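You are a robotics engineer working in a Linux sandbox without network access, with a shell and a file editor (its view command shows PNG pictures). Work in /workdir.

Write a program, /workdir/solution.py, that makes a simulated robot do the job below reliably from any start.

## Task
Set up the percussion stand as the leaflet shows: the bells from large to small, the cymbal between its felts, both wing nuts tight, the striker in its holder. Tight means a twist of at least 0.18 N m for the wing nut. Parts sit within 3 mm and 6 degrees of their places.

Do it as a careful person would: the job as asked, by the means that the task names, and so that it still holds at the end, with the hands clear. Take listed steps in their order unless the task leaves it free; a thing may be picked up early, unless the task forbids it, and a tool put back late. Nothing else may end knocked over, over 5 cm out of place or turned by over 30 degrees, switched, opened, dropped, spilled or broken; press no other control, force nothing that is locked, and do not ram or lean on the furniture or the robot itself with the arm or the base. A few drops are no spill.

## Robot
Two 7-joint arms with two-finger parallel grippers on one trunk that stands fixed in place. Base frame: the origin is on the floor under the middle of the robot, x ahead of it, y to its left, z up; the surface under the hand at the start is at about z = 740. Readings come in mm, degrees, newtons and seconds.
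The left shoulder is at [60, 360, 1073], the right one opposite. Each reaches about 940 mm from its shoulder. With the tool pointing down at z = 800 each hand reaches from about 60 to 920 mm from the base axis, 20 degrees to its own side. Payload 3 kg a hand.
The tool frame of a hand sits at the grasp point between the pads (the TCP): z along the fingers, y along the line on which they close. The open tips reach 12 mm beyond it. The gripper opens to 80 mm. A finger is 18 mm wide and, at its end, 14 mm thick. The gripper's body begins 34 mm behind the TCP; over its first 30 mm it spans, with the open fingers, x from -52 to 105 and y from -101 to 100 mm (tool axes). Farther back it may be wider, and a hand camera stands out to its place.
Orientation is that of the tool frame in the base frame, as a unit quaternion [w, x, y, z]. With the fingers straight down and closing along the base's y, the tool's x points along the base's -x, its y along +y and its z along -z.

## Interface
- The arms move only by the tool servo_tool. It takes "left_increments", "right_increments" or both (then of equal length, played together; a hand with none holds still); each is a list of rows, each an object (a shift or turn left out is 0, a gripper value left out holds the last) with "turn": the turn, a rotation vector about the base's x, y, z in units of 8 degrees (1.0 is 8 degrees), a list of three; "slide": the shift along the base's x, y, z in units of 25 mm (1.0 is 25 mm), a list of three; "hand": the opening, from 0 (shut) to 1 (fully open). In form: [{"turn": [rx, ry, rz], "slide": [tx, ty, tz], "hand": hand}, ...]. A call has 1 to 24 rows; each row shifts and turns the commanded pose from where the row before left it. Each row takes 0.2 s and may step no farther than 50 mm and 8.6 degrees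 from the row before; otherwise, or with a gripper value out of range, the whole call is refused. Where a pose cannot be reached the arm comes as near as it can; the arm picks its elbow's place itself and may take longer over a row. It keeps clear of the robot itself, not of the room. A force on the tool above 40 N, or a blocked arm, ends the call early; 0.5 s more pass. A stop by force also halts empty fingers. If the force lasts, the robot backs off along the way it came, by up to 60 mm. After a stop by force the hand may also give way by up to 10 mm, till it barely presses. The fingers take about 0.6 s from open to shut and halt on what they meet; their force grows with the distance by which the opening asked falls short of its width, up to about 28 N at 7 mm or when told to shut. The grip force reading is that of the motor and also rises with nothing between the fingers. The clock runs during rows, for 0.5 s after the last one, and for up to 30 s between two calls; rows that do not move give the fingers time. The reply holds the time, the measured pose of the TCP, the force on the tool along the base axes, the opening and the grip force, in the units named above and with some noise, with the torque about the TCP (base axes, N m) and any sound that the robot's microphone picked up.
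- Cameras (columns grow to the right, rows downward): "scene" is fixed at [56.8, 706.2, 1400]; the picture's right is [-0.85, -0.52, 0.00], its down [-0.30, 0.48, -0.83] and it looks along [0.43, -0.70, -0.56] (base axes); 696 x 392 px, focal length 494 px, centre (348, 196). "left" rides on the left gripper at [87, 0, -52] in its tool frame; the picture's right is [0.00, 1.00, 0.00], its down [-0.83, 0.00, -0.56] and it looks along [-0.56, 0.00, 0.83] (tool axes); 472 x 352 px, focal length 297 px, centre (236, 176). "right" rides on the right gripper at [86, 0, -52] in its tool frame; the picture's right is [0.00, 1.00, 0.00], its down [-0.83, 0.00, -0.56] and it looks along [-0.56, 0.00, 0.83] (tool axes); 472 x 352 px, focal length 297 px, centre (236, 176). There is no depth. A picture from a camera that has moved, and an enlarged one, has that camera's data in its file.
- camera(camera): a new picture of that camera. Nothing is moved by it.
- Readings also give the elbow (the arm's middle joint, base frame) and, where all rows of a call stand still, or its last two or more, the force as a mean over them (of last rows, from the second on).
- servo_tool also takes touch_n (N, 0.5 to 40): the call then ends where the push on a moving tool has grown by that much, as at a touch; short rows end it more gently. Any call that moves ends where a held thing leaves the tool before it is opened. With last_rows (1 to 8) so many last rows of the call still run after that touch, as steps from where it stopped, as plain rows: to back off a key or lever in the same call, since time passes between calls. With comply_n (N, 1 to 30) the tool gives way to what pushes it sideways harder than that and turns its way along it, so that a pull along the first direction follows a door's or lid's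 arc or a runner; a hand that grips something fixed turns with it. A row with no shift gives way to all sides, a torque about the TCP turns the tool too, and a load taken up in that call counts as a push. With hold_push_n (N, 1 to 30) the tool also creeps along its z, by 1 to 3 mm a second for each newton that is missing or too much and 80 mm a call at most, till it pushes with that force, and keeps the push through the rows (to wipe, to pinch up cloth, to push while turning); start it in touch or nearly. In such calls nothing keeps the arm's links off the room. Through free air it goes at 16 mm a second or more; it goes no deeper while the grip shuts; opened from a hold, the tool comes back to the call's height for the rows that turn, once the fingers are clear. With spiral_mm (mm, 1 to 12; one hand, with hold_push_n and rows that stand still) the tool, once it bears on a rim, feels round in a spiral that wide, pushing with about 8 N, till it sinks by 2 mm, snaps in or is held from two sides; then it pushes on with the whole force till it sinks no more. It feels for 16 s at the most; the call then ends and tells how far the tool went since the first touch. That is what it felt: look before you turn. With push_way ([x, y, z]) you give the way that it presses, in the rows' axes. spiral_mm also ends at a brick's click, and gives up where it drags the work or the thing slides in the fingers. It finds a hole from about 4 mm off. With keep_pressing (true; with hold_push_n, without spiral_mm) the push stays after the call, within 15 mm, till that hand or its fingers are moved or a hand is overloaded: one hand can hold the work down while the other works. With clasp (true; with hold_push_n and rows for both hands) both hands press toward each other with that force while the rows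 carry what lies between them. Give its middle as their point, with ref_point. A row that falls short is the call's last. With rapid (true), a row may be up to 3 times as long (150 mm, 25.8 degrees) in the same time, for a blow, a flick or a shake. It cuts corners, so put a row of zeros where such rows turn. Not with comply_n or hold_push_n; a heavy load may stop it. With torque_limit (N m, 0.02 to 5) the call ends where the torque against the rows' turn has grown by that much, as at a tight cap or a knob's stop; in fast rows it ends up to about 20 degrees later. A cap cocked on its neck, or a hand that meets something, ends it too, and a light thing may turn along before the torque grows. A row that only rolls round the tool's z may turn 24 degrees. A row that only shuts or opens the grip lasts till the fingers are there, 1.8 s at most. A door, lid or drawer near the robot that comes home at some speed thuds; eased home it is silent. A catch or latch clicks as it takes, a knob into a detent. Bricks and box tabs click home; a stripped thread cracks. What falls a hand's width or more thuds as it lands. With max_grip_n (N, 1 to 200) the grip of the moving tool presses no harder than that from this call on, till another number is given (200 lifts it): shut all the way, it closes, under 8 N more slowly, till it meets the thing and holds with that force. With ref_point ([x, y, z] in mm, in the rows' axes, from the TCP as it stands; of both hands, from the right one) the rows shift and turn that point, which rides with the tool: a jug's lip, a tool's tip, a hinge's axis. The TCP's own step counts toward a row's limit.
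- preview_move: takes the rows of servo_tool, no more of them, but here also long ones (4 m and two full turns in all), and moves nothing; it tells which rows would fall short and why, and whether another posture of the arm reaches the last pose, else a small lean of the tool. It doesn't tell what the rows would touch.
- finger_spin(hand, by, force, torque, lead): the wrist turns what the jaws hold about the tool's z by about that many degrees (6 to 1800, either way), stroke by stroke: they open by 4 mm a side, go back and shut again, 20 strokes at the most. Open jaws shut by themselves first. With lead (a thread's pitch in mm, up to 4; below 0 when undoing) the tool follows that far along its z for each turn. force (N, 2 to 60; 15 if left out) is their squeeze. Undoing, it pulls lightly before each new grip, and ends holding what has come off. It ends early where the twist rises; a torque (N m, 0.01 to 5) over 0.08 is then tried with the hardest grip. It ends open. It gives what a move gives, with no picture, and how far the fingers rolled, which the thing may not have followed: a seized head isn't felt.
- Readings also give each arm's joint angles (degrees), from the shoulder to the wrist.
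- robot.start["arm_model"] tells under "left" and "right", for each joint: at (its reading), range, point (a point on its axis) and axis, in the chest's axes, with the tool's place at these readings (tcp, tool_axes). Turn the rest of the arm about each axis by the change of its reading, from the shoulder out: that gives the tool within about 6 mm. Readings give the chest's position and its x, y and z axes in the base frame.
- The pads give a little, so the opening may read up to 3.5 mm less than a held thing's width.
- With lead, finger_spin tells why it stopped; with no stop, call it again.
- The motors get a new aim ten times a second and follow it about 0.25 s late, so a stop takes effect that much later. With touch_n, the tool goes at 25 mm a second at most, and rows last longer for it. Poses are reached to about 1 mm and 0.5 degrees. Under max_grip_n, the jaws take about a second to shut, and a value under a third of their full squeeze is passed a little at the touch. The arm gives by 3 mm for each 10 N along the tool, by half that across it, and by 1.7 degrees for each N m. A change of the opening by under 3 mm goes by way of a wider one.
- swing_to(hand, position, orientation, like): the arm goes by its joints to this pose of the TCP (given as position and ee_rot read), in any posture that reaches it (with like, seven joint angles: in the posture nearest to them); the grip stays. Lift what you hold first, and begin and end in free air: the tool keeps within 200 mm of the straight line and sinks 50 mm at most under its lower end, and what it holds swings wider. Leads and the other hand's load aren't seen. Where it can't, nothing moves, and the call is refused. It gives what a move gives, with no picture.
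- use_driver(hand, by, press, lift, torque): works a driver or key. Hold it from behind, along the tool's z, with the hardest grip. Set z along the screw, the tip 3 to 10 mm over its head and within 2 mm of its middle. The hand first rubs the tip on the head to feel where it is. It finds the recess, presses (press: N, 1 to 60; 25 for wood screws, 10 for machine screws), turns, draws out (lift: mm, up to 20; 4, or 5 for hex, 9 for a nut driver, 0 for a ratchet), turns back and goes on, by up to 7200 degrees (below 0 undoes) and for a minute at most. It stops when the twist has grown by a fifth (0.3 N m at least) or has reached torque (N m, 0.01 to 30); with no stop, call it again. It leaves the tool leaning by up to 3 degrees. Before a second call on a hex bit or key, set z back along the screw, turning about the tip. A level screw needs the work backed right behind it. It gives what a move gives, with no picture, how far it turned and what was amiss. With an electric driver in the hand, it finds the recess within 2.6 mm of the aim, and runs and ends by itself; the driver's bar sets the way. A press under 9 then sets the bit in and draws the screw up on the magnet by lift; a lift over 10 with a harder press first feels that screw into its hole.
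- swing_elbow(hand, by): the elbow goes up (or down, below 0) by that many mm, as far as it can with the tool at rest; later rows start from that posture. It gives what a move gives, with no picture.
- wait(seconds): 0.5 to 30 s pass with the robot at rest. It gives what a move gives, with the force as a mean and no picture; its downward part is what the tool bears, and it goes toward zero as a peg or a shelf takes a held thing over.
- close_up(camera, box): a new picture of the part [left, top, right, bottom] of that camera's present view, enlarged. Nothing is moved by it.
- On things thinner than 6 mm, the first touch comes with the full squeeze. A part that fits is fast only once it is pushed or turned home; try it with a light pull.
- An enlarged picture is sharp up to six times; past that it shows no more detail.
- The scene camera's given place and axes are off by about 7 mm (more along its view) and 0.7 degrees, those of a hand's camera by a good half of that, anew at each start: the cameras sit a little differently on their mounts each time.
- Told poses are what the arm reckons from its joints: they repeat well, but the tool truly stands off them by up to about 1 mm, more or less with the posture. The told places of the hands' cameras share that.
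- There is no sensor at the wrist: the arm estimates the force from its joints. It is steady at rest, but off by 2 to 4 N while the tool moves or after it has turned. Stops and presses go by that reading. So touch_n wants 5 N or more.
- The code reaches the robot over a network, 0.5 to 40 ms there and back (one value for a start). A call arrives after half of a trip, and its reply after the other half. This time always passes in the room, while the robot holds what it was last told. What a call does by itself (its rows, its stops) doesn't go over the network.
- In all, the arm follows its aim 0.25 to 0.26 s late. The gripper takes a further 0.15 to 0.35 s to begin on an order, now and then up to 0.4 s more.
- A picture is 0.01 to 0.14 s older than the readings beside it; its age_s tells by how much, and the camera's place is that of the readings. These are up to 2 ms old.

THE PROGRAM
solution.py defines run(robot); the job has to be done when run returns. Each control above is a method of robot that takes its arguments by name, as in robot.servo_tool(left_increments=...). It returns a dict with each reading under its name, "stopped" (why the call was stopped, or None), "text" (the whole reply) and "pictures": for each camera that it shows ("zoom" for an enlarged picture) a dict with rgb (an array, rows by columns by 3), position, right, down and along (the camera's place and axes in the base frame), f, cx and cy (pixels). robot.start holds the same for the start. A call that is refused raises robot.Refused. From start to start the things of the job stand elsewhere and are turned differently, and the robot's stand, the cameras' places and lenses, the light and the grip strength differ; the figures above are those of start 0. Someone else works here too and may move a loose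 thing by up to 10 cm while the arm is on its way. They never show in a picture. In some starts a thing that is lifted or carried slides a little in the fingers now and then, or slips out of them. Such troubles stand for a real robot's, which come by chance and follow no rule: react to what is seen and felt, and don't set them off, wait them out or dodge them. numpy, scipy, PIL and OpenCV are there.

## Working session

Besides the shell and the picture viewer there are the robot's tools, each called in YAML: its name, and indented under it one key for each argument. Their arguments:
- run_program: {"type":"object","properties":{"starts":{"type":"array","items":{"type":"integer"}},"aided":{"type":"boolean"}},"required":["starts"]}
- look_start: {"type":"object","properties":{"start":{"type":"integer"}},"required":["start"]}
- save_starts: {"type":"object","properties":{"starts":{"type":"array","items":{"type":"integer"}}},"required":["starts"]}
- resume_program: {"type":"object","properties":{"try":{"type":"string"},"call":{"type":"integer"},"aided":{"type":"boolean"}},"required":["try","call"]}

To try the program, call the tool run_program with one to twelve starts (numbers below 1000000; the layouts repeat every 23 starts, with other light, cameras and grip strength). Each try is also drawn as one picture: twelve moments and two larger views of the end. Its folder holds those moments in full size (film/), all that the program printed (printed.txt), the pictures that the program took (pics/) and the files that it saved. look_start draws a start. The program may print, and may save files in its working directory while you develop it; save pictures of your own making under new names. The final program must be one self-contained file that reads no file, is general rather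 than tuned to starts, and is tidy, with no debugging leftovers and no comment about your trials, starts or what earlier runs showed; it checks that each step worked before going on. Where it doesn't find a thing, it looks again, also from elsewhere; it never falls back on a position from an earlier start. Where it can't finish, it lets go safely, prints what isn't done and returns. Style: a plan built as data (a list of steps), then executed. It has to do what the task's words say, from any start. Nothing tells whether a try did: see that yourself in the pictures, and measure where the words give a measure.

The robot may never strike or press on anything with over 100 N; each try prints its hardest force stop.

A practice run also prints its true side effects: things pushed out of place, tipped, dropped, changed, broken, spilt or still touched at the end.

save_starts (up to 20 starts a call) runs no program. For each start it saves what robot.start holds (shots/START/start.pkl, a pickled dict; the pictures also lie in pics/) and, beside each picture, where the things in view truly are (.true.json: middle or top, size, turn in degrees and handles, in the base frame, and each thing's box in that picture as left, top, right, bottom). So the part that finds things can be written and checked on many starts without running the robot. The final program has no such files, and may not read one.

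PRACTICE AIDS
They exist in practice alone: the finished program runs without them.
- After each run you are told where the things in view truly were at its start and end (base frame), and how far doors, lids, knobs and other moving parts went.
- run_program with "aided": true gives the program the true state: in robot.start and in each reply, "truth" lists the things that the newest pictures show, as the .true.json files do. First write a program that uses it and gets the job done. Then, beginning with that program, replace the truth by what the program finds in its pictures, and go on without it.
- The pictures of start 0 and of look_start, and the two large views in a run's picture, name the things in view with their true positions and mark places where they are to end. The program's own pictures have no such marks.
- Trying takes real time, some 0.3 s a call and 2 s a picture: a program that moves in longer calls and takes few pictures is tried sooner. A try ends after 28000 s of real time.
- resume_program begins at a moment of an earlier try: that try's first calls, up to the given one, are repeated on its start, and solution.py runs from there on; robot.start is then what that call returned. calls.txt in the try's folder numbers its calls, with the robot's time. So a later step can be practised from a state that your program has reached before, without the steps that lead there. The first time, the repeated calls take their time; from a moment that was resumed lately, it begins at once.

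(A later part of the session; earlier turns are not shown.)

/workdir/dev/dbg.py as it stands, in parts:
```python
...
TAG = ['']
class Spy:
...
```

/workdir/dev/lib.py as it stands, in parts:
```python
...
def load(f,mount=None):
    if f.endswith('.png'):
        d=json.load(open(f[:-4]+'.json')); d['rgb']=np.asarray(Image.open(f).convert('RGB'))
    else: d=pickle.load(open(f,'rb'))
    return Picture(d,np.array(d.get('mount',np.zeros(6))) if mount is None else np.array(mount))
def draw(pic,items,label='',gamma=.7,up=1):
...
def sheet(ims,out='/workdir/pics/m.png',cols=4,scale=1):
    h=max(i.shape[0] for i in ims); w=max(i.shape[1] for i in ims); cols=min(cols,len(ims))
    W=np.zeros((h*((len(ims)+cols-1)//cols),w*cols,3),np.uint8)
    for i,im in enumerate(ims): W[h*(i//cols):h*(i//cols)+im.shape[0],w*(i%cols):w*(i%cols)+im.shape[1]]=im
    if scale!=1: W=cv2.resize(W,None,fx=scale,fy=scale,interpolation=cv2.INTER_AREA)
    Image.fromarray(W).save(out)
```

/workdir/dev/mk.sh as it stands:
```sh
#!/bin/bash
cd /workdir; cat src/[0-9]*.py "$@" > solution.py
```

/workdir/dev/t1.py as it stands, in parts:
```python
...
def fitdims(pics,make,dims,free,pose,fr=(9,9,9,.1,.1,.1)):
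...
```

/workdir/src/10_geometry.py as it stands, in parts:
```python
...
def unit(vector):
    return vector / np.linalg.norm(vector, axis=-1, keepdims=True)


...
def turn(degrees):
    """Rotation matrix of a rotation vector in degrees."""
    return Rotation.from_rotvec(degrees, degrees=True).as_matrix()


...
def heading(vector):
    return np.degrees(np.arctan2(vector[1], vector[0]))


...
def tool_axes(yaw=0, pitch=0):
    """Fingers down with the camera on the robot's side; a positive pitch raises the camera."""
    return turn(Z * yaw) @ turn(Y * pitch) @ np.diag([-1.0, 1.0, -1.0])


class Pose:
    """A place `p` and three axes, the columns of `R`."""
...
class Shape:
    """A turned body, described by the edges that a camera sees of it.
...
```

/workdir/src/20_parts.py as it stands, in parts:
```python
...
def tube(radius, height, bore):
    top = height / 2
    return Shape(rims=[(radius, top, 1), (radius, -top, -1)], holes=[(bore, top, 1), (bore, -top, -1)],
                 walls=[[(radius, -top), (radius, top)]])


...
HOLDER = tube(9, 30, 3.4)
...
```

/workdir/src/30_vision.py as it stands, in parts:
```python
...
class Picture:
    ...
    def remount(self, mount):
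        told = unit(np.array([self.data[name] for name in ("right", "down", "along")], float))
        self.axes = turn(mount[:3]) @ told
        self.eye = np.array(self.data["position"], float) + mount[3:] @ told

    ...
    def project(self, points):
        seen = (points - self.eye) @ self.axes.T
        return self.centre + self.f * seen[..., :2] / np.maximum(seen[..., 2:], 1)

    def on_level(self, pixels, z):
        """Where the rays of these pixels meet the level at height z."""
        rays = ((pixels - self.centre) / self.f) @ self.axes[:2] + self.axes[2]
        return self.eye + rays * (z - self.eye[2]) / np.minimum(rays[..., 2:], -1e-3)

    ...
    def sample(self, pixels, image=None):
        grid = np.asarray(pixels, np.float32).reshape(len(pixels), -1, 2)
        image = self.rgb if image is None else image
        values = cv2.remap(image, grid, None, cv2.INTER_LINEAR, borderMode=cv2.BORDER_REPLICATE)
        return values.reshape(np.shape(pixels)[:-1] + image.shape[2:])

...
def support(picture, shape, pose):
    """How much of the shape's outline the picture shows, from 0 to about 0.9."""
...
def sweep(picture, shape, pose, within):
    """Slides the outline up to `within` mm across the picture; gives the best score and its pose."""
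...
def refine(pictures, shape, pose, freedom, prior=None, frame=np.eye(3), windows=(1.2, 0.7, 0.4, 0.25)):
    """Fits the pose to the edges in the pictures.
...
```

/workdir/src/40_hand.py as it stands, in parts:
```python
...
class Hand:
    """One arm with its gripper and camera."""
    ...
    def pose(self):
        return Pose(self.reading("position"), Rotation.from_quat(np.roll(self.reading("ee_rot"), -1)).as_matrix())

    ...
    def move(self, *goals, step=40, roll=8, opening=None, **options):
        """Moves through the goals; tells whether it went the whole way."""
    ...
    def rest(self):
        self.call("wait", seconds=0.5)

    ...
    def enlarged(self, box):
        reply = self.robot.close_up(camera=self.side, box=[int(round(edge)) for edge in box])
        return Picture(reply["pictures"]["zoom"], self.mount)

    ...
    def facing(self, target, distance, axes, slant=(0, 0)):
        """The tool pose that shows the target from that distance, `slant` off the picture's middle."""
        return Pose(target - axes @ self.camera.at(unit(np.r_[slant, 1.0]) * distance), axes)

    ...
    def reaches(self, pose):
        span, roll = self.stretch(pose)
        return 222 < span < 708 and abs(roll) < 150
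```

run_program:
  starts: [0,16]
  aided: true

```text
start 0: the program ran to its end; ended at 192 s after 179 calls; force stops 0; side effects: none; picture: runs/007_start0/film.png
truly, at the start (base frame, mm): bell spacer middle [304.0, 109.0, 750.0], turned 144.0 degrees; cup bell middle [465.0, 285.0, 757.0], turned 90.0 degrees; bell spacer middle [537.0, 194.0, 758.0], turned 141.0 degrees; cup bell middle [370.0, 195.0, 757.0], turned 90.0 degrees; bell spacer middle [459.0, 44.0, 758.0], turned 170.0 degrees; cup bell middle [560.0, 285.0, 757.0], turned 90.0 degrees; bell spacer middle [426.0, -109.0, 758.0], turned -95.0 degrees; cup bell middle [370.0, 285.0, 757.0], turned 90.0 degrees; bell spacer middle [389.0, -116.0, 758.0], turned -102.0 degrees; cup bell middle [478.0, 205.0, 757.0], turned 86.0 degrees; seat washer middle [440.0, -170.0, 754.0], turned 90.0 degrees; cymbal sleeve middle [462.0, -266.0, 760.0], turned -64.0 degrees; cymbal felt middle [365.0, -175.0, 754.0], turned 90.0 degrees; china cymbal middle [560.0, -202.0, 760.0], turned 90.0 degrees; cymbal felt middle [376.0, -247.0, 754.0], turned -32.0 degrees; bell striker middle [614.0, 217.0, 820.0], turned 90.0 degrees
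truly, at the end (base frame, mm): bell spacer middle [304.0, 109.0, 750.0], turned 144.0 degrees; cup bell middle [465.0, 285.0, 757.0], turned 90.0 degrees; bell spacer middle [537.0, 194.0, 758.0], turned 141.0 degrees; cup bell middle [370.0, 195.0, 757.0], turned 90.0 degrees; bell spacer middle [459.0, 44.0, 758.0], turned 170.0 degrees; cup bell middle [560.0, 285.0, 757.0], turned 90.0 degrees; bell spacer middle [426.0, -109.0, 758.0], turned -95.0 degrees; cup bell middle [370.0, 285.0, 757.0], turned 90.0 degrees; bell spacer middle [389.0, -116.0, 758.0], turned -102.0 degrees; cup bell middle [478.0, 205.0, 757.0], turned 86.0 degrees; seat washer middle [440.0, -170.0, 754.0], turned 90.0 degrees; cymbal sleeve middle [462.0, -266.0, 760.0], turned -64.0 degrees; cymbal felt middle [365.0, -175.0, 754.0], turned 90.0 degrees; china cymbal middle [560.0, -202.0, 760.0], turned 90.0 degrees; cymbal felt middle [376.0, -247.0, 754.0], turned -32.0 degrees; bell striker middle [614.0, 217.0, 820.0], turned 90.0 degrees
 -91.79948198697701) [ 17.7  -0.3 -12.  142.1  17.6  53.7  33.5]
holderR 109 220 [554.71 164.78 919.3 ] (692.9697253244393, -51.54971958822816) [43.4 52.9  5.2 57.5 -2.5 84.6  7.7]
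holderR 112 220 [633.52 188.05 918.49] (707.3667487147302, 1.3005585048468902) [ 38.2  60.4  11.7  47.3 -10.7  73.  -42.7]
skip holderR [499.   303.58 916.81] (825.596536192776, -41.382557330893746)
holderR 115 265 [592.39  36.01 918.25] (689.6704942185083, -61.840626469121815) [32.5 51.8  3.  59.6  5.2 97.6 14.4]
holderR 118 280 [489.1  287.92 918.42] (691.2536412640261, -111.48222834011744) [58.8 53.5 -4.  58.9  3.5 67.6 65.1]
holderR 121 250 [539.36 151.89 973.34] (585.8877197810316, -52.163342902602125) [45.1 27.5  2.3 97.7 -3.4 45.1  9.2]
holderR 124 210 [522.73 135.22 917.74] (549.5741368734483, -47.08733658155873) [ 43.8  27.7   3.4 107.4  -3.9  32.9   5.1]
holderR 127 235 [481.52 114.29 917.13] (567.6237291980779, 14.87334336860215) [ 38.5  28.6  13.4 101.9 -18.   56.8 -48.6]
holderR 130 230 [633.52  90.64 919.19] (704.9376257708511, -82.30246315881169) [34.4 58.1  1.1 48.9 10.6 89.6 33.4]
rodB 133 160 [538.64 -27.77 908.54] (496.61105628584824, -129.76766439234285) [ 49.4  19.3 -14.9 119.7   7.3  41.8  80. ]
rodB 136 160 [537.42 -29.6  908.54] (494.56389224501436, -79.68763039460671) [ 41.5  18.5  -7.  120.2   3.5  41.4  32.4]
rodB 139 160 [538.04 -31.73 908.54] (493.8734655518893, -29.48050291620359) [ 33.9  18.3   0.6 120.2  -0.2  41.6 -15.1]
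cymbal 142 270 [ 500.15 -130.25  917.52] (404.8171082887789, -125.82990360114195) [ 43.9   5.3 -14.6 138.4 -14.6  35.5  91.2]
cymbal 146 270 [ 466.57 -201.73  917.52] (318.12222500749897, -67.97834909408579) [ 39.   -5.8 -18.6 154.9 -15.1  21.7  34. ]
cymbal 150 270 [ 499.74 -273.4   917.52] (335.6947122714149, -3.409820556854015) [ 50.   -4.6 -40.  152.    8.8  23.9 -47.8]
corner 154 255 [ 335.16 -258.17  915.77] (305.6139602746663, -10.65311743324537) [ 47.8 -13.2 -19.9 156.5 -21.4  64.2 -16. ]
corner 157 255 [ 350.82 -284.71  915.77] (331.3711528813947, -57.84729712914236) [ 40.7 -10.3 -29.6 152.8   1.1  65.5  12.1]
corner 160 255 [ 621.65 -298.52  918.97] (480.0496355328976, 8.744276322737562) [ 32.8  16.8 -26.8 123.1  10.9  42.5 -61.1]
corner 163 255 [ 593.81 -249.71  918.97] (460.256479236731, -56.68164191785803) [ 44.2  14.5 -32.6 127.3  11.6  40.9   4. ]
hand 168 350 [ 479.82  -95.51 1200.22] (429.37479085945046, 11.583915031139497) [ 90.8 -46.1 -57.2 134.2  -1.4  45.7 -55.5]
[ 499.7  149.8 1049. ]
[ 499.7  149.8 1048.8]

start 16: the program ran to its end; ended at 54 s after 48 calls; force stops 0; side effects: none; picture: runs/007_start16/film.png
truly, at the start (base frame, mm): bell spacer middle [663.0, 225.0, 758.0], turned -98.0 degrees; cup bell middle [665.0, 385.0, 757.0], turned 90.0 degrees; bell spacer middle [501.0, 20.0, 750.0], turned 100.0 degrees; cup bell middle [559.0, 310.0, 757.0], turned -79.0 degrees; bell spacer middle [607.0, -23.0, 758.0], turned 148.0 degrees; cup bell middle [760.0, 385.0, 757.0], turned 90.0 degrees; bell spacer middle [659.0, -167.0, 758.0], turned -34.0 degrees; cup bell middle [570.0, 385.0, 757.0], turned 90.0 degrees; bell spacer middle [655.0, 20.0, 758.0], turned -45.0 degrees; cup bell middle [660.0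, 305.0, 757.0], turned 90.0 degrees; seat washer middle [640.0, -70.0, 754.0], turned 90.0 degrees; cymbal sleeve middle [816.0, 57.0, 760.0], turned 22.0 degrees; cymbal felt middle [565.0, -75.0, 754.0], turned 90.0 degrees; china cymbal middle [760.0, -102.0, 760.0], turned 90.0 degrees; cymbal felt middle [565.0, -140.0, 754.0], turned 90.0 degrees; bell striker middle [814.0, 317.0, 820.0], turned 90.0 degrees
truly, at the end (base frame, mm): bell spacer middle [663.0, 225.0, 758.0], turned -98.0 degrees; cup bell middle [665.0, 385.0, 757.0], turned 90.0 degrees; bell spacer middle [501.0, 20.0, 750.0], turned 100.0 degrees; cup bell middle [559.0, 310.0, 757.0], turned -79.0 degrees; bell spacer middle [607.0, -23.0, 758.0], turned 148.0 degrees; cup bell middle [760.0, 385.0, 757.0], turned 90.0 degrees; bell spacer middle [659.0, -167.0, 758.0], turned -34.0 degrees; cup bell middle [570.0, 385.0, 757.0], turned 90.0 degrees; bell spacer middle [655.0, 20.0, 758.0], turned -45.0 degrees; cup bell middle [660.0, 305.0, 757.0], turned 90.0 degrees; seat washer middle [640.0, -70.0, 754.0], turned 90.0 degrees; cymbal sleeve middle [816.0, 57.0, 760.0], turned 22.0 degrees; cymbal felt middle [565.0, -75.0, 754.0], turned 90.0 degrees; china cymbal middle [760.0, -102.0, 760.0], turned 90.0 degrees; cymbal felt middle [565.0, -140.0, 754.0], turned 90.0 degrees; bell striker middle [814.0, 317.0, 820.0], turned 90.0 degrees
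.0], 'yaw': 90.0, 'tilt': 0, 'foot_top_z': [752.0, 756.0]}, {'name': 'cymbal sleeve', 'centre': [816.0, 57.0, 760.0], 'size': [12.0, 12.0, 25.0], 'yaw': 22.0, 'tilt': 0, 'foot_top_z': [748.0, 773.0]}, {'name': 'cymbal felt', 'centre': [565.0, -75.0, 754.0], 'size': [32.0, 32.0, 12.0], 'yaw': 90.0, 'tilt': 0, 'foot_top_z': [748.0, 760.0]}, {'name': 'china cymbal', 'centre': [760.0, -102.0, 760.0], 'size': [150.0, 146.0, 24.0], 'yaw': 90.0, 'tilt': 0, 'foot_top_z': [748.0, 772.0]}, {'name': 'cymbal felt', 'centre': [565.0, -140.0, 754.0], 'size': [32.0, 32.0, 12.0], 'yaw': 90.0, 'tilt': 0, 'foot_top_z': [748.0, 760.0]}, {'name': 'bell striker', 'centre': [814.0, 317.0, 820.0], 'size': [13.0, 13.0, 135.0], 'yaw': 90.0, 'tilt': 2, 'foot_top_z': [752.0, 887.0]}], 'pictures': {}}
washer 27 240 [653.6  -69.83 915.25] (626.8972974707824, -70.28812922304331) [18.6 37.1  7.3 86.   1.8 70.8 24.1]
washer 30 245 [ 738.5  -115.09  916.36] (635.3498496022232, -14.847083213722215) [ 10.2  40.3  12.3  83.2  -9.4  57.6 -25.2]
skip washer [707.15  84.   915.16] (811.1377493658275, -59.8824410802097)
washer 33 290 [ 596.79 -202.19  916.93] (569.4656000664426, -80.33517027605242) [  7.7  27.1   4.2 102.2  13.5  77.1  25.6]
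washer 36 310 [686.77  89.44 915.34] (685.0373527530766, -130.64305165660645) [37.  51.2 -2.1 63.2  1.6 65.7 85.1]
washer 39 250 [638.29 -69.9  949.16] (532.2750002893875, -72.89547431151442) [ 25.6  20.6   1.8 111.8  -8.5  39.   33.6]
washer 42 240 [597.61 -73.56 918.18] (484.38867370689275, -69.80235262126078) [ 26.1  17.6   2.2 122.7 -11.1  29.2  32.3]
washer 45 260 [560.57 -69.2  915.41] (523.0391614615728, -6.426127507693309) [ 18.3  20.7  14.2 113.9 -13.6  54.6 -29.3]
washer 48 255 [ 669.2  -183.7   919.53] (593.2277907991422, -98.86502076859212) [11.9 31.2  0.  95.6 17.1 66.8 43.4]
skip holderR [753.87 263.87 919.8 ] (904.3122442268684, -46.94275019632124)
skip holderR [833.77 286.59 918.52] (921.860107423288, 5.116405158290149)
skip holderR [698.74 402.69 917.34] (1022.59247935858, -34.49319736134373)
skip holderR [791.21 138.05 915.01] (910.7801800750947, -59.85563812479219)
skip holderR [690.41 385.36 915.29] (889.5739797374455, -104.77586310716643)
skip holderR [738.63 250.98 973.16] (795.5235375163351, -47.06769675822076)
skip holderR [721.94 234.16 917.56] (760.9781117628729, -41.72062051654518)
skip holderR [682.04 213.23 917.56] (774.5441281615396, 20.974742318131575)
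skip holderR [832.27 190.39 919.66] (924.8685045442426, -80.27266930615477)
```

```bash
cd /workdir; grep -a "stopped" runs/007_start0/printed.txt | cut -c1-900; head -32 runs/007_start0/printed.txt | grep -v stopped| cut -c1-60 | awk '{printf "%s %s; ",$1,$2}'; cat >> src/30_vision.py <<'EOF'

def fit_mount(pictures, shape, poses):
    """The camera correction under which pictures of one upright thing agree, and the mm of disagreement left."""
    seen = [picture.axes @ (pose.p - picture.eye) for picture, pose in zip(pictures, poses)]

    def gaps(unknown):
        for picture, spot in zip(pictures, seen):
            picture.remount(unknown[:6])
            gap, sight = picture.axes @ (unknown[6:] - picture.eye) - spot, unit(spot)
            yield gap - 0.7 * sight * (gap @ sight)

    def misfit(unknown):
        return np.concatenate([*gaps(unknown), unknown[:3] / 5, unknown[3:6] / 50])

    unknown = least_squares(misfit, np.r_[np.zeros(6), poses[0].p], loss="soft_l1", f_scale=0.4).x
    return unknown[:6], np.linalg.norm(list(gaps(unknown)), axis=1)

EOF
cat > dev/t2.py <<'EOF'
from lib import *
def pics(run,tag,m=None): return [p for p in (load(f,m) for f in sorted(glob.glob(f'../runs/{run}/0*.pkl'))) if p.data['tag']==tag]
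if __name__=='__main__':
  for run,o in (('007_start0',0*X),('007_start16',np.array([200,100,0]))):
    for tag,sh,c in (('holder',HOLDER,[540,152,778]),('washer',tube(18,4,3.5),[440,-170,754]),('holderR',HOLDER,[540,152,778])):
        P=pics(run,tag); Q=[]
        if not P: continue
        for p in P:
            s,q=sweep(p,sh,Pose(o+c),14); q=refine([p],sh,q,(9,9,9,.5,.5,.1)); Q.append(q)
        sup=[round(support(p,sh,q),2) for p,q in zip(P,Q)]
        m,g=fit_mount(P,sh,Q); print(run,tag,m,g,sup)
        Q=[refine([p],sh,sweep(p,sh,Pose(o+c),14)[1],(9,9,9,.1,.1,.1)) for p in P]
        print(np.array([q.p-o for q in Q]).T)
EOF
cd dev; python3 t2.py
```

```text
{'stopped': None, 'text': 'left hand would fall short: row 2 (row 2: the arm is stretched; short by 138.0 mm and 0.0 degrees; no clear posture reaches the last pose from here)', 'left hand would fall short': 'row 2 (row 2: the arm is stretched; short by 138.0 mm and 0.0 degrees; no clear posture reaches the last pose from here)', 'truth': [{'name': 'bell spacer', 'centre': [304.0, 109.0, 750.0], 'size': [16.0, 16.0, 20.0], 'yaw': 144.0, 'tilt': 0, 'foot_top_z': [740.0, 760.0]}, {'name': 'cup bell', 'centre': [465.0, 285.0, 757.0], 'size': [58.0, 55.0, 18.0], 'yaw': 90.0, 'tilt': 0, 'foot_top_z': [748.0, 766.0]}, {'name': 'bell spacer', 'centre': [537.0, 194.0, 758.0], 'size': [16.0, 16.0, 20.0], 'yaw': 141.0, 'tilt': 0, 'foot_top_z': [748.0, 768.0]}, {'name': 'cup bell', 'centre': [370.0, 195.0, 757.0], 'size': [53.0, 50.0, 18.0], 'yaw': 90.0, 'tilt': 0, 'foot_top_z': [748.0, 766.0]}, {'
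{'stopped': None, 'text': 'every row is in reach', 'every row is in reach': '', 'truth': [{'name': 'bell spacer', 'centre': [304.0, 109.0, 750.0], 'size': [16.0, 16.0, 20.0], 'yaw': 144.0, 'tilt': 0, 'foot_top_z': [740.0, 760.0]}, {'name': 'cup bell', 'centre': [465.0, 285.0, 757.0], 'size': [58.0, 55.0, 18.0], 'yaw': 90.0, 'tilt': 0, 'foot_top_z': [748.0, 766.0]}, {'name': 'bell spacer', 'centre': [537.0, 194.0, 758.0], 'size': [16.0, 16.0, 20.0], 'yaw': 141.0, 'tilt': 0, 'foot_top_z': [748.0, 768.0]}, {'name': 'cup bell', 'centre': [370.0, 195.0, 757.0], 'size': [53.0, 50.0, 18.0], 'yaw': 90.0, 'tilt': 0, 'foot_top_z': [748.0, 766.0]}, {'name': 'bell spacer', 'centre': [459.0, 44.0, 758.0], 'size': [16.0, 16.0, 20.0], 'yaw': 170.0, 'tilt': 0, 'foot_top_z': [748.0, 768.0]}, {'name': 'cup bell', 'centre': [560.0, 285.0, 757.0], 'size': [48.0, 46.0, 18.0], 'yaw': 90.0, 'tilt': 0, 'foot_to
holder 6; holder 9; holder 12; holder 15; holder 18; holder 21; holder 24; holder 27; holder 30; rodA 33; rodA 36; rodA 39; nut 42; nut 45; nut 48; striker 51; striker 56; corner 61; corner 64; corner 67; corner 70; corner 73; corner 76; washer 82; washer 85; washer 88; washer 91; washer 94; washer 97; washer 100; 007_start0 holder [-0.06  0.06 -0.27  0.2   1.74  0.09] [0.23 0.21 0.24 0.25 0.2  0.16 0.24 0.11 0.16] [0.81, 0.85, 0.8, 0.53, 0.82, 0.84, 0.85, 0.81, 0.85]
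[[539.78 539.58 540.07 540.11 539.99 539.8  539.72 539.99 540.19]
 [152.96 153.02 153.47 152.8  153.27 153.26 153.36 153.08 153.02]
 [779.29 779.61 779.12 779.32 779.25 779.16 779.41 778.91 779.5 ]]
007_start0 washer [ 0.1  -0.34 -0.03  0.31  5.02  3.93] [0.35 0.24 0.24 0.55 0.29 0.3  0.42 0.17 0.16] [0.87, 0.84, 0.84, 0.83, 0.85, 0.85, 0.84, 0.84, 0.86]
[[ 438.32  438.43  438.67  438.81  438.33  438.8   438.88  438.65  438.64]
 [-170.29 -170.24 -170.56 -169.87 -171.03 -170.64 -170.78 -170.29 -170.37]
 [ 752.94  753.44  753.52  753.22  752.91  752.82  752.79  752.85  753.38]]
007_start0 holderR [ 0.03 -0.18 -0.02  0.95  5.3   3.5 ] [0.13 0.17 0.08 0.13 0.06 0.22 0.15 0.17] [0.84, 0.81, 0.58, 0.84, 0.85, 0.85, 0.85, 0.82]
[[538.9  538.81 538.77 538.89 538.76 538.85 538.71 538.75]
 [151.33 151.37 151.33 151.06 151.14 151.09 151.14 151.32]
 [777.46 777.55 777.4  777.53 777.65 777.33 777.42 777.68]]
007_start16 holder [ 0.25 -0.08 -0.    3.07 -2.2  10.85] [0.09 0.07 0.04 0.08 0.06 0.04] [0.84, 0.85, 0.82, 0.84, 0.85, 0.82]
[[539.96 540.09 540.12 539.94 539.92 539.96]
 [151.08 151.06 151.01 150.94 150.94 151.04]
 [779.4  779.16 779.18 779.46 779.33 779.37]]
007_start16 washer [ 0.22 -0.21  0.   -1.55  2.21 -1.13] [0.16 0.17 0.22 0.06 0.09 0.27 0.05 0.15] [0.86, 0.85, 0.83, 0.85, 0.85, 0.84, 0.84, 0.88]
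[[ 440.4   440.4   440.4   440.39  440.38  440.54  440.46  440.54]
 [-170.85 -170.64 -170.47 -170.64 -170.71 -170.9  -170.67 -170.67]
 [ 753.41  753.8   753.48  753.73  753.47  753.24  753.53  753.58]]
```

```bash
cd /workdir/dev; cat > t3.py <<'EOF'
from t2 import *
ML=[-0.06,0.06,-0.27,0.2,1.74,0.09]; MR=[0.06,-0.25,-0.02,0.7,5.2,3.7]
run='007_start0'
def grid(p,frame,xs,ys,up=2,lab=1):
    im=cv2.resize((255*(p.rgb/255)**.7).astype(np.uint8),None,fx=up,fy=up,interpolation=cv2.INTER_CUBIC)
    return im
def rect(p,origin,a,b,ra,rb,res,step):
    A,B=np.meshgrid(np.arange(*ra,res),np.arange(*rb,res)[::-1])
    im=p.sample(p.project(origin+A[...,None]*a+B[...,None]*b)); im=(255*(im/255)**.7).astype(np.uint8); o=im.copy()
    for x in range(int(np.ceil(ra[0]/step)*step),ra[1],step):
        u=int((x-ra[0])/res); cv2.line(o,(u,0),(u,9999),(0,255,255)); cv2.putText(im,str(x),(u+1,10),0,.33,(255,255,0))
    for y in range(int(np.ceil(rb[0]/step)*step),rb[1],step):
        v=im.shape[0]-1-int((y-rb[0])/res); cv2.line(o,(0,v),(9999,v),(0,255,255)); cv2.putText(im,str(y),(0,v-1),0,.33,(255,255,0))
    return cv2.addWeighted(im,.75,o,.25,0)
if __name__=='__main__':
    H=pics(run,'hand',MR); o=np.array([499,148,1048.])
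    ims=[rect(H[0],o,X,Z,(-125,115),(-20,180),.4,20),rect(H[1],o,X,Z,(-120,120),(-20,180),.4,20),rect(H[2],o,X,Z,(-115,125),(-20,180),.4,20),rect(H[3],o-[0,85,0],X,Z,(-120,120),(-20,180),.4,20)]
    C=pics(run,'cymbal',MR); ims.append(rect(C[2],np.array([558.7,-202.4,747.3]),Y,Z,(-90,90),(-70,80),.3,10))
    S=pics(run,'striker',ML); ims.append(np.hstack([rect(S[i],np.array([614,218,749]),turn(Z*y)@Y,Z,(-45,45),(-5,145),.3,10) for i,y in ((0,-50),(3,20))]))
    sheet(ims,cols=3)
    sheet([draw(p,[])[::-1,::-1] for p in pics(run,'corner')+[H[4],S[2]]],out='../pics/m2.png')
EOF
python3 t3.py
```

```text
(no output)
```

View /workdir/pics/m.png

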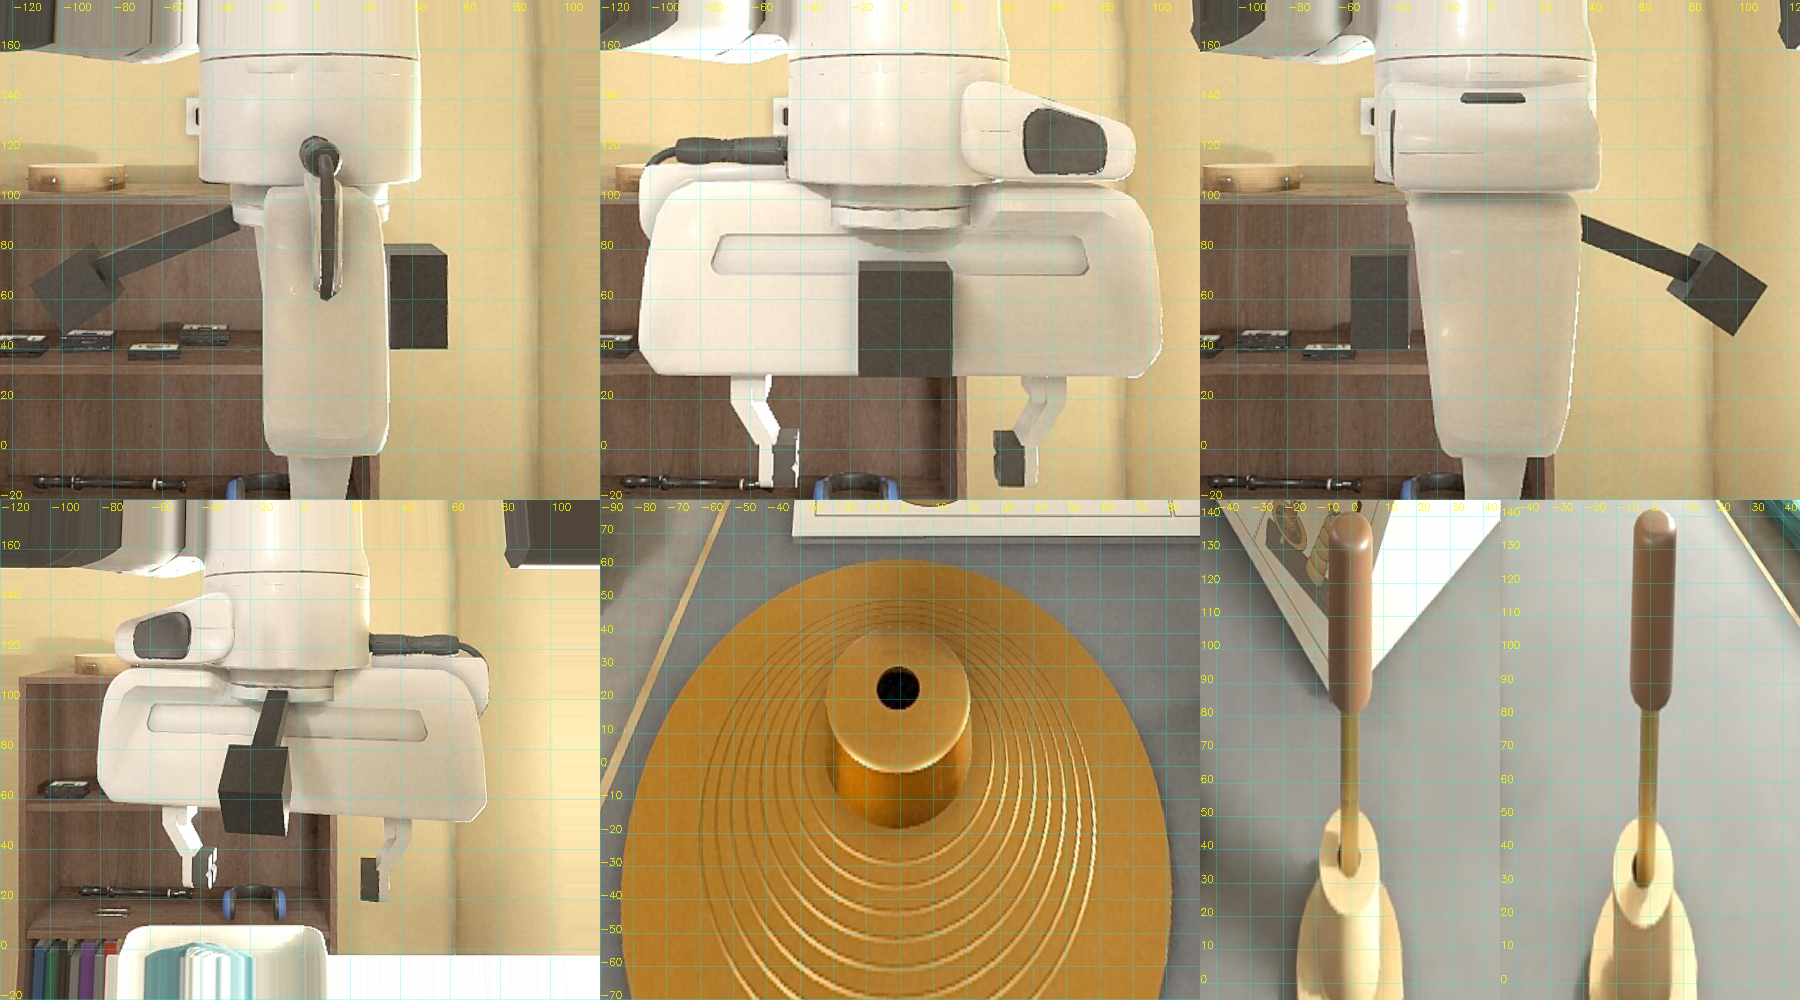

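View /workdir/pics/m2.png

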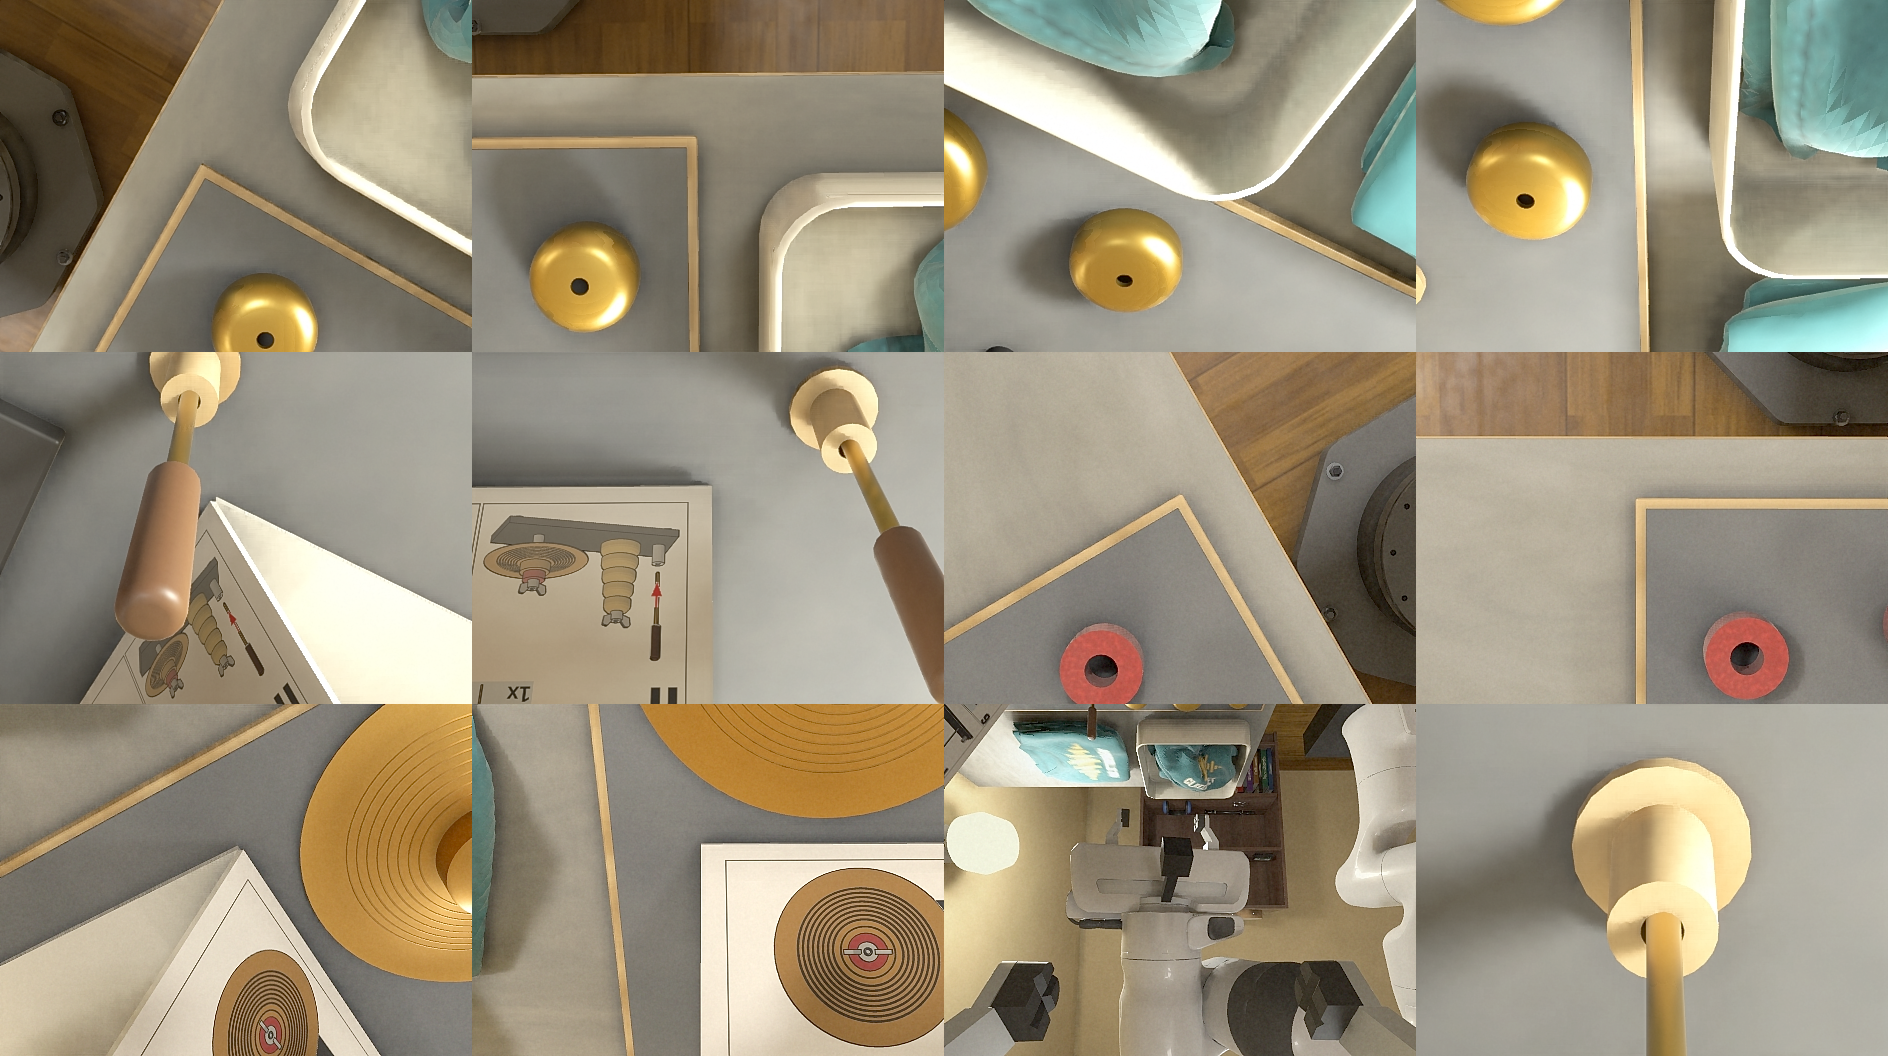

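```bash
cd /workdir/dev; cat > t4.py <<'EOF'
from t3 import *
from t1 import fitdims
C=pics(run,'corner',ML)[:6]+pics(run,'corner',MR)[6:]
OL=np.array([-.1,1.1,1.3]); OR=np.array([-1.2,-.7,-.5])
def P(u,v): return C[u//472+4*(v//352)],np.array([u%472,v%352])
def onz(q,z): p,uv=P(*q); o=OL if p.data['side']=='left' else OR; return p.on_level(uv,z+o[2])-o
for z in (746,748,750,752): print(z,'board',onz((202,165),z),onz((695,138),z),onz((1180,495),z),onz((1637,499),z),'leaf',onz((214,501),z),onz((712,487),z),onz((243,850),z),onz((701,845),z))
print('table',onz((600,73),740),onz((1600,436),740))
for z in (780,790,800,810): print(z,'bin',onz((450,243),z),onz((778,340),z),onz((1100,160),z),onz((1742,10),z),'|',onz((370,5),z),onz((900,203),z),'|',onz((1370,65),z),onz((1850,277),z))
ims=[]
def rod(r,rt,c,l): return Shape(rims=[(rt,0,1),(r,-l,0)],walls=[[(r,-l),(r,-c)],[(r,-30),(r,-l)]])
ims.append(fitdims(pics(run,'rodA',ML),rod,[3,2,1.5,17.3],[0,1,3],Pose([540,96,889])))
ims.append(fitdims(pics(run,'rodB',MR),rod,[3,2,1.5,17.3],[0,1,3],Pose([539,-31,850])))
def post(r,h): return Shape(rims=[(r,0,1)],walls=[[(r,-h),(r,0)]])
ims.append(fitdims(pics(run,'rodB',MR)[::-1],post,[8,20],[0],Pose([539,-31,807])))
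def cym(r,rh,hole,zb,zt): return Shape(rims=[(r,-12,1),(rh,zt,1),(rh,zb,0)],holes=[(hole,12,1)],walls=[[(rh,zb),(rh,zt)]])
Cy=pics(run,'cymbal',MR)
ims.append(fitdims(Cy,cym,[75,20,6.5,-3,11],[0,1,2,3,4],Pose([559,-202,760])))
ims.append(fitdims(Cy[3:]+Cy[:3],cym,[75,20,6.5,-3,11],[0,1,2,3,4],Pose([559,-202,760])))
def strk(r,rs,l,c):
    a=np.linspace(0,np.pi/2,5)
    return Shape(rims=[(r,67.5-l,-1)],walls=[[(r,67.5-l),(r,67.5-c)],list(zip(r-c+c*np.cos(a),67.5-c+c*np.sin(a))),[(rs,-30),(rs,10)]])
S=pics(run,'striker',ML)
ims.append(fitdims([S[4]]+S,strk,[6.5,3,50,4],[0,1,2,3],Pose([614,218,821],turn(np.array([-1.5,-1,0]))),fr=(9,9,9,300,300,.1)))
N=pics(run,'nut',ML)
ims.append(fitdims(N,tube,[8.5,13,3.3],[0,1,2],Pose([455,143.5,755.5])))
sheet(ims,scale=.7)
n=load('../runs/005_start0/nutA.pkl',ML); q=refine([n],tube(8.5,13,3.3),sweep(n,tube(8.5,13,3.3),Pose([455,143.5,755.5]),4)[1],(9,9,9,.1,.1,.1)); print(q.p)
a=n.on_level(np.array([471-117,351-65]),q.p[2]+15.5); b=n.on_level(np.array([471-312,351-192]),q.p[2]+15.5); print(a-q.p,b-q.p)
d=turn(Z*heading(a-q.p))@X; s=np.cross(Z,d); s*=np.sign(s@(n.eye-q.p))
sheet([rect(n,q.p-6.5*Z+1.5*s,d,Z,(-25,25),(-3,30),.07,5),rect(n,q.p+15.5*Z,d,s,(-25,25),(-15,15),.07,5)],out='../pics/m2.png')
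EOF
python3 t4.py
```

```text
746 board [315.53 329.5  746.  ] [315.75 329.48 746.  ] [ 315.5 -289.3  746. ] [ 315.24 -288.8   746.  ] leaf [649.49 166.9  746.  ] [650.32 170.67 746.  ] [ 647.16 -245.59  746.  ] [ 649.95 -249.96  746.  ]
748 board [315.48 329.8  748.  ] [315.55 329.51 748.  ] [ 315.49 -289.34  748.  ] [ 315.19 -288.75  748.  ] leaf [648.95 168.02 748.  ] [649.13 170.66 748.  ] [ 646.58 -246.66  748.  ] [ 648.75 -249.93  748.  ]
750 board [315.43 330.1  750.  ] [315.36 329.55 750.  ] [ 315.48 -289.37  750.  ] [ 315.13 -288.7   750.  ] leaf [648.4  169.14 750.  ] [647.95 170.65 750.  ] [ 646.   -247.73  750.  ] [ 647.55 -249.9   750.  ]
752 board [315.37 330.4  752.  ] [315.16 329.58 752.  ] [ 315.47 -289.41  752.  ] [ 315.08 -288.64  752.  ] leaf [647.85 170.25 752.  ] [646.76 170.64 752.  ] [ 645.42 -248.81  752.  ] [ 646.35 -249.88  752.  ]
table [289.96 291.63 740.  ] [ 289.99 -303.86  740.  ]
780 bin [404.83 353.96 780.  ] [386.16 359.4  780.  ] [522.8  342.38 780.  ] [481.37 360.47 780.  ] | [336.9 409.6 780. ] [335.77 401.62 780.  ] | [579.62 415.19 780.  ] [587.54 408.89 780.  ]
790 bin [400.44 354.57 790.  ] [381.81 358.22 790.  ] [520.8  348.67 790.  ] [477.68 359.08 790.  ] | [335.61 407.68 790.  ] [333.71 398.52 790.  ] | [574.59 417.61 790.  ] [578.19 404.92 790.  ]
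800 bin [396.06 355.19 800.  ] [377.45 357.04 800.  ] [518.79 354.96 800.  ] [473.98 357.68 800.  ] | [334.32 405.75 800.  ] [331.65 395.41 800.  ] | [569.56 420.03 800.  ] [568.84 400.94 800.  ]
810 bin [391.67 355.8  810.  ] [373.09 355.86 810.  ] [516.78 361.24 810.  ] [470.28 356.29 810.  ] | [333.03 403.83 810.  ] [329.58 392.31 810.  ] | [564.54 422.45 810.  ] [559.48 396.97 810.  ]
[ 3.04  2.02  1.5  17.52] [539.82  96.06 889.29] 0.33 0.7198977866426962
[ 3.    2.    1.5  17.62] [538.85 -30.48 850.23] 0.26 0.6201008300701003
[ 7.82 20.  ] [538.9  -30.6  807.23] 0.39 0.6813300099138352
[76.23 20.75  6.46 -4.61 10.34] [ 557.72 -202.13  760.06] 0.57 0.6719390200141289
[75.09 20.32  6.33 -4.87  9.96] [ 556.76 -202.87  760.84] 0.57 0.6015087827615869
[ 6.4   2.71 48.3   2.61] [614.02 217.58 820.25] 0.21 0.8656188043906696
[ 8.47 12.91  3.3 ] [455.12 144.11 755.75] 0.39 0.6585511850056361
[454.69 143.83 755.66]
[11.17 13.59 15.5 ] [-10.91 -13.25  15.5 ]
```

View /workdir/pics/m.png

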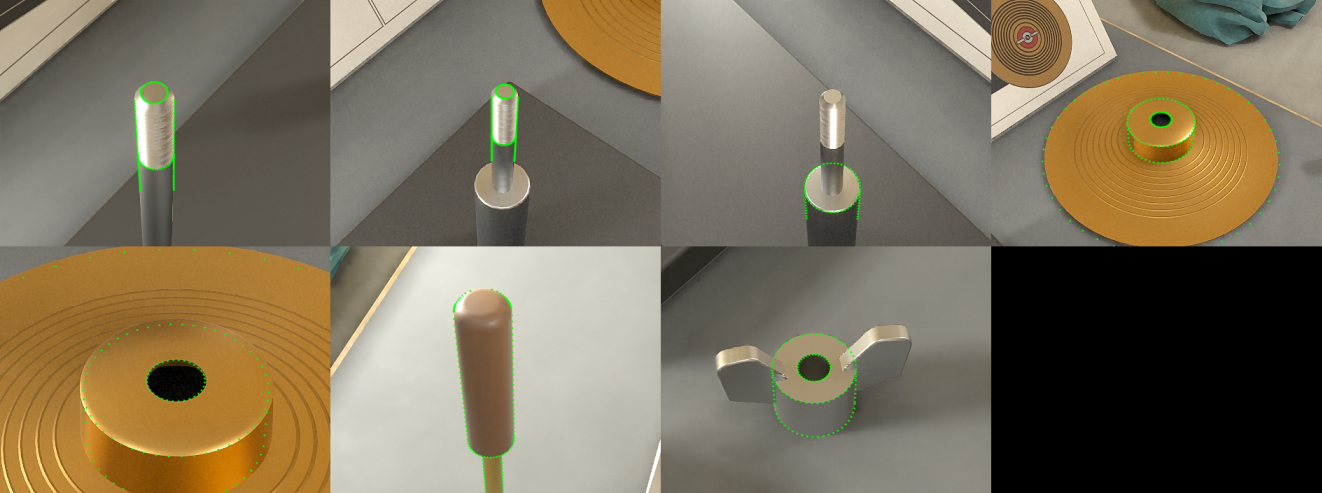

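View /workdir/pics/m2.png

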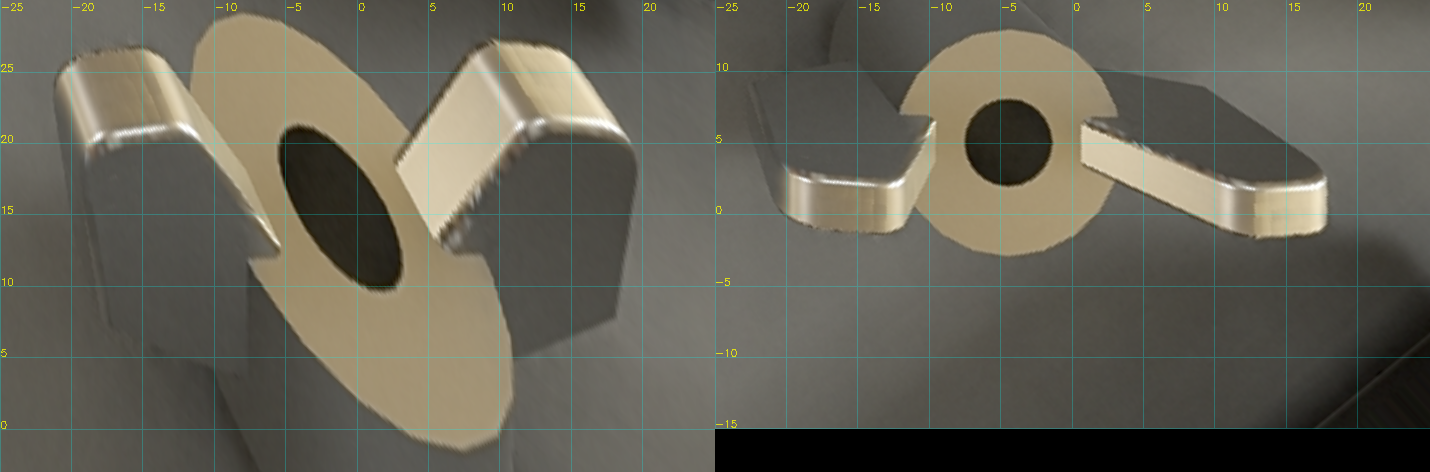

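```bash
cd /workdir; cat > dev/e2.py <<'EOF'
def run(robot):
    robot=Spy(robot); rd=dict(robot.start)
    L,R=Hand(robot,'left',rd),Hand(robot,'right',rd)
    st=[t for t in robot.truth if 'washer' in t['name']][0]; o=np.array(st['centre'])-[440,-170,754]
    def park(h): h.move(Pose([400,540*h.sign,1100],tool_axes(25*h.sign)))
    def over(h,p,tag):
        g=next(g for pit in (26,18,10,2,-6) for g in [h.facing(np.array(p,float),430,tool_axes(0,pit),(0,-.1))] if h.reaches(g))
        h.move(g); h.rest(); TAG[0]=tag; h.picture()
        for u in (0,212):
            for v in (0,110): h.enlarged([u,v,u+260,v+194])
    park(R)
    over(L,[620,180,748],'first')
    over(L,o+[470,170,748],'L')
    park(L)
    over(R,o+[470,-140,748],'R')
EOF
dev/mk.sh dev/dbg.py dev/e2.py
```

```text
(no output)
```

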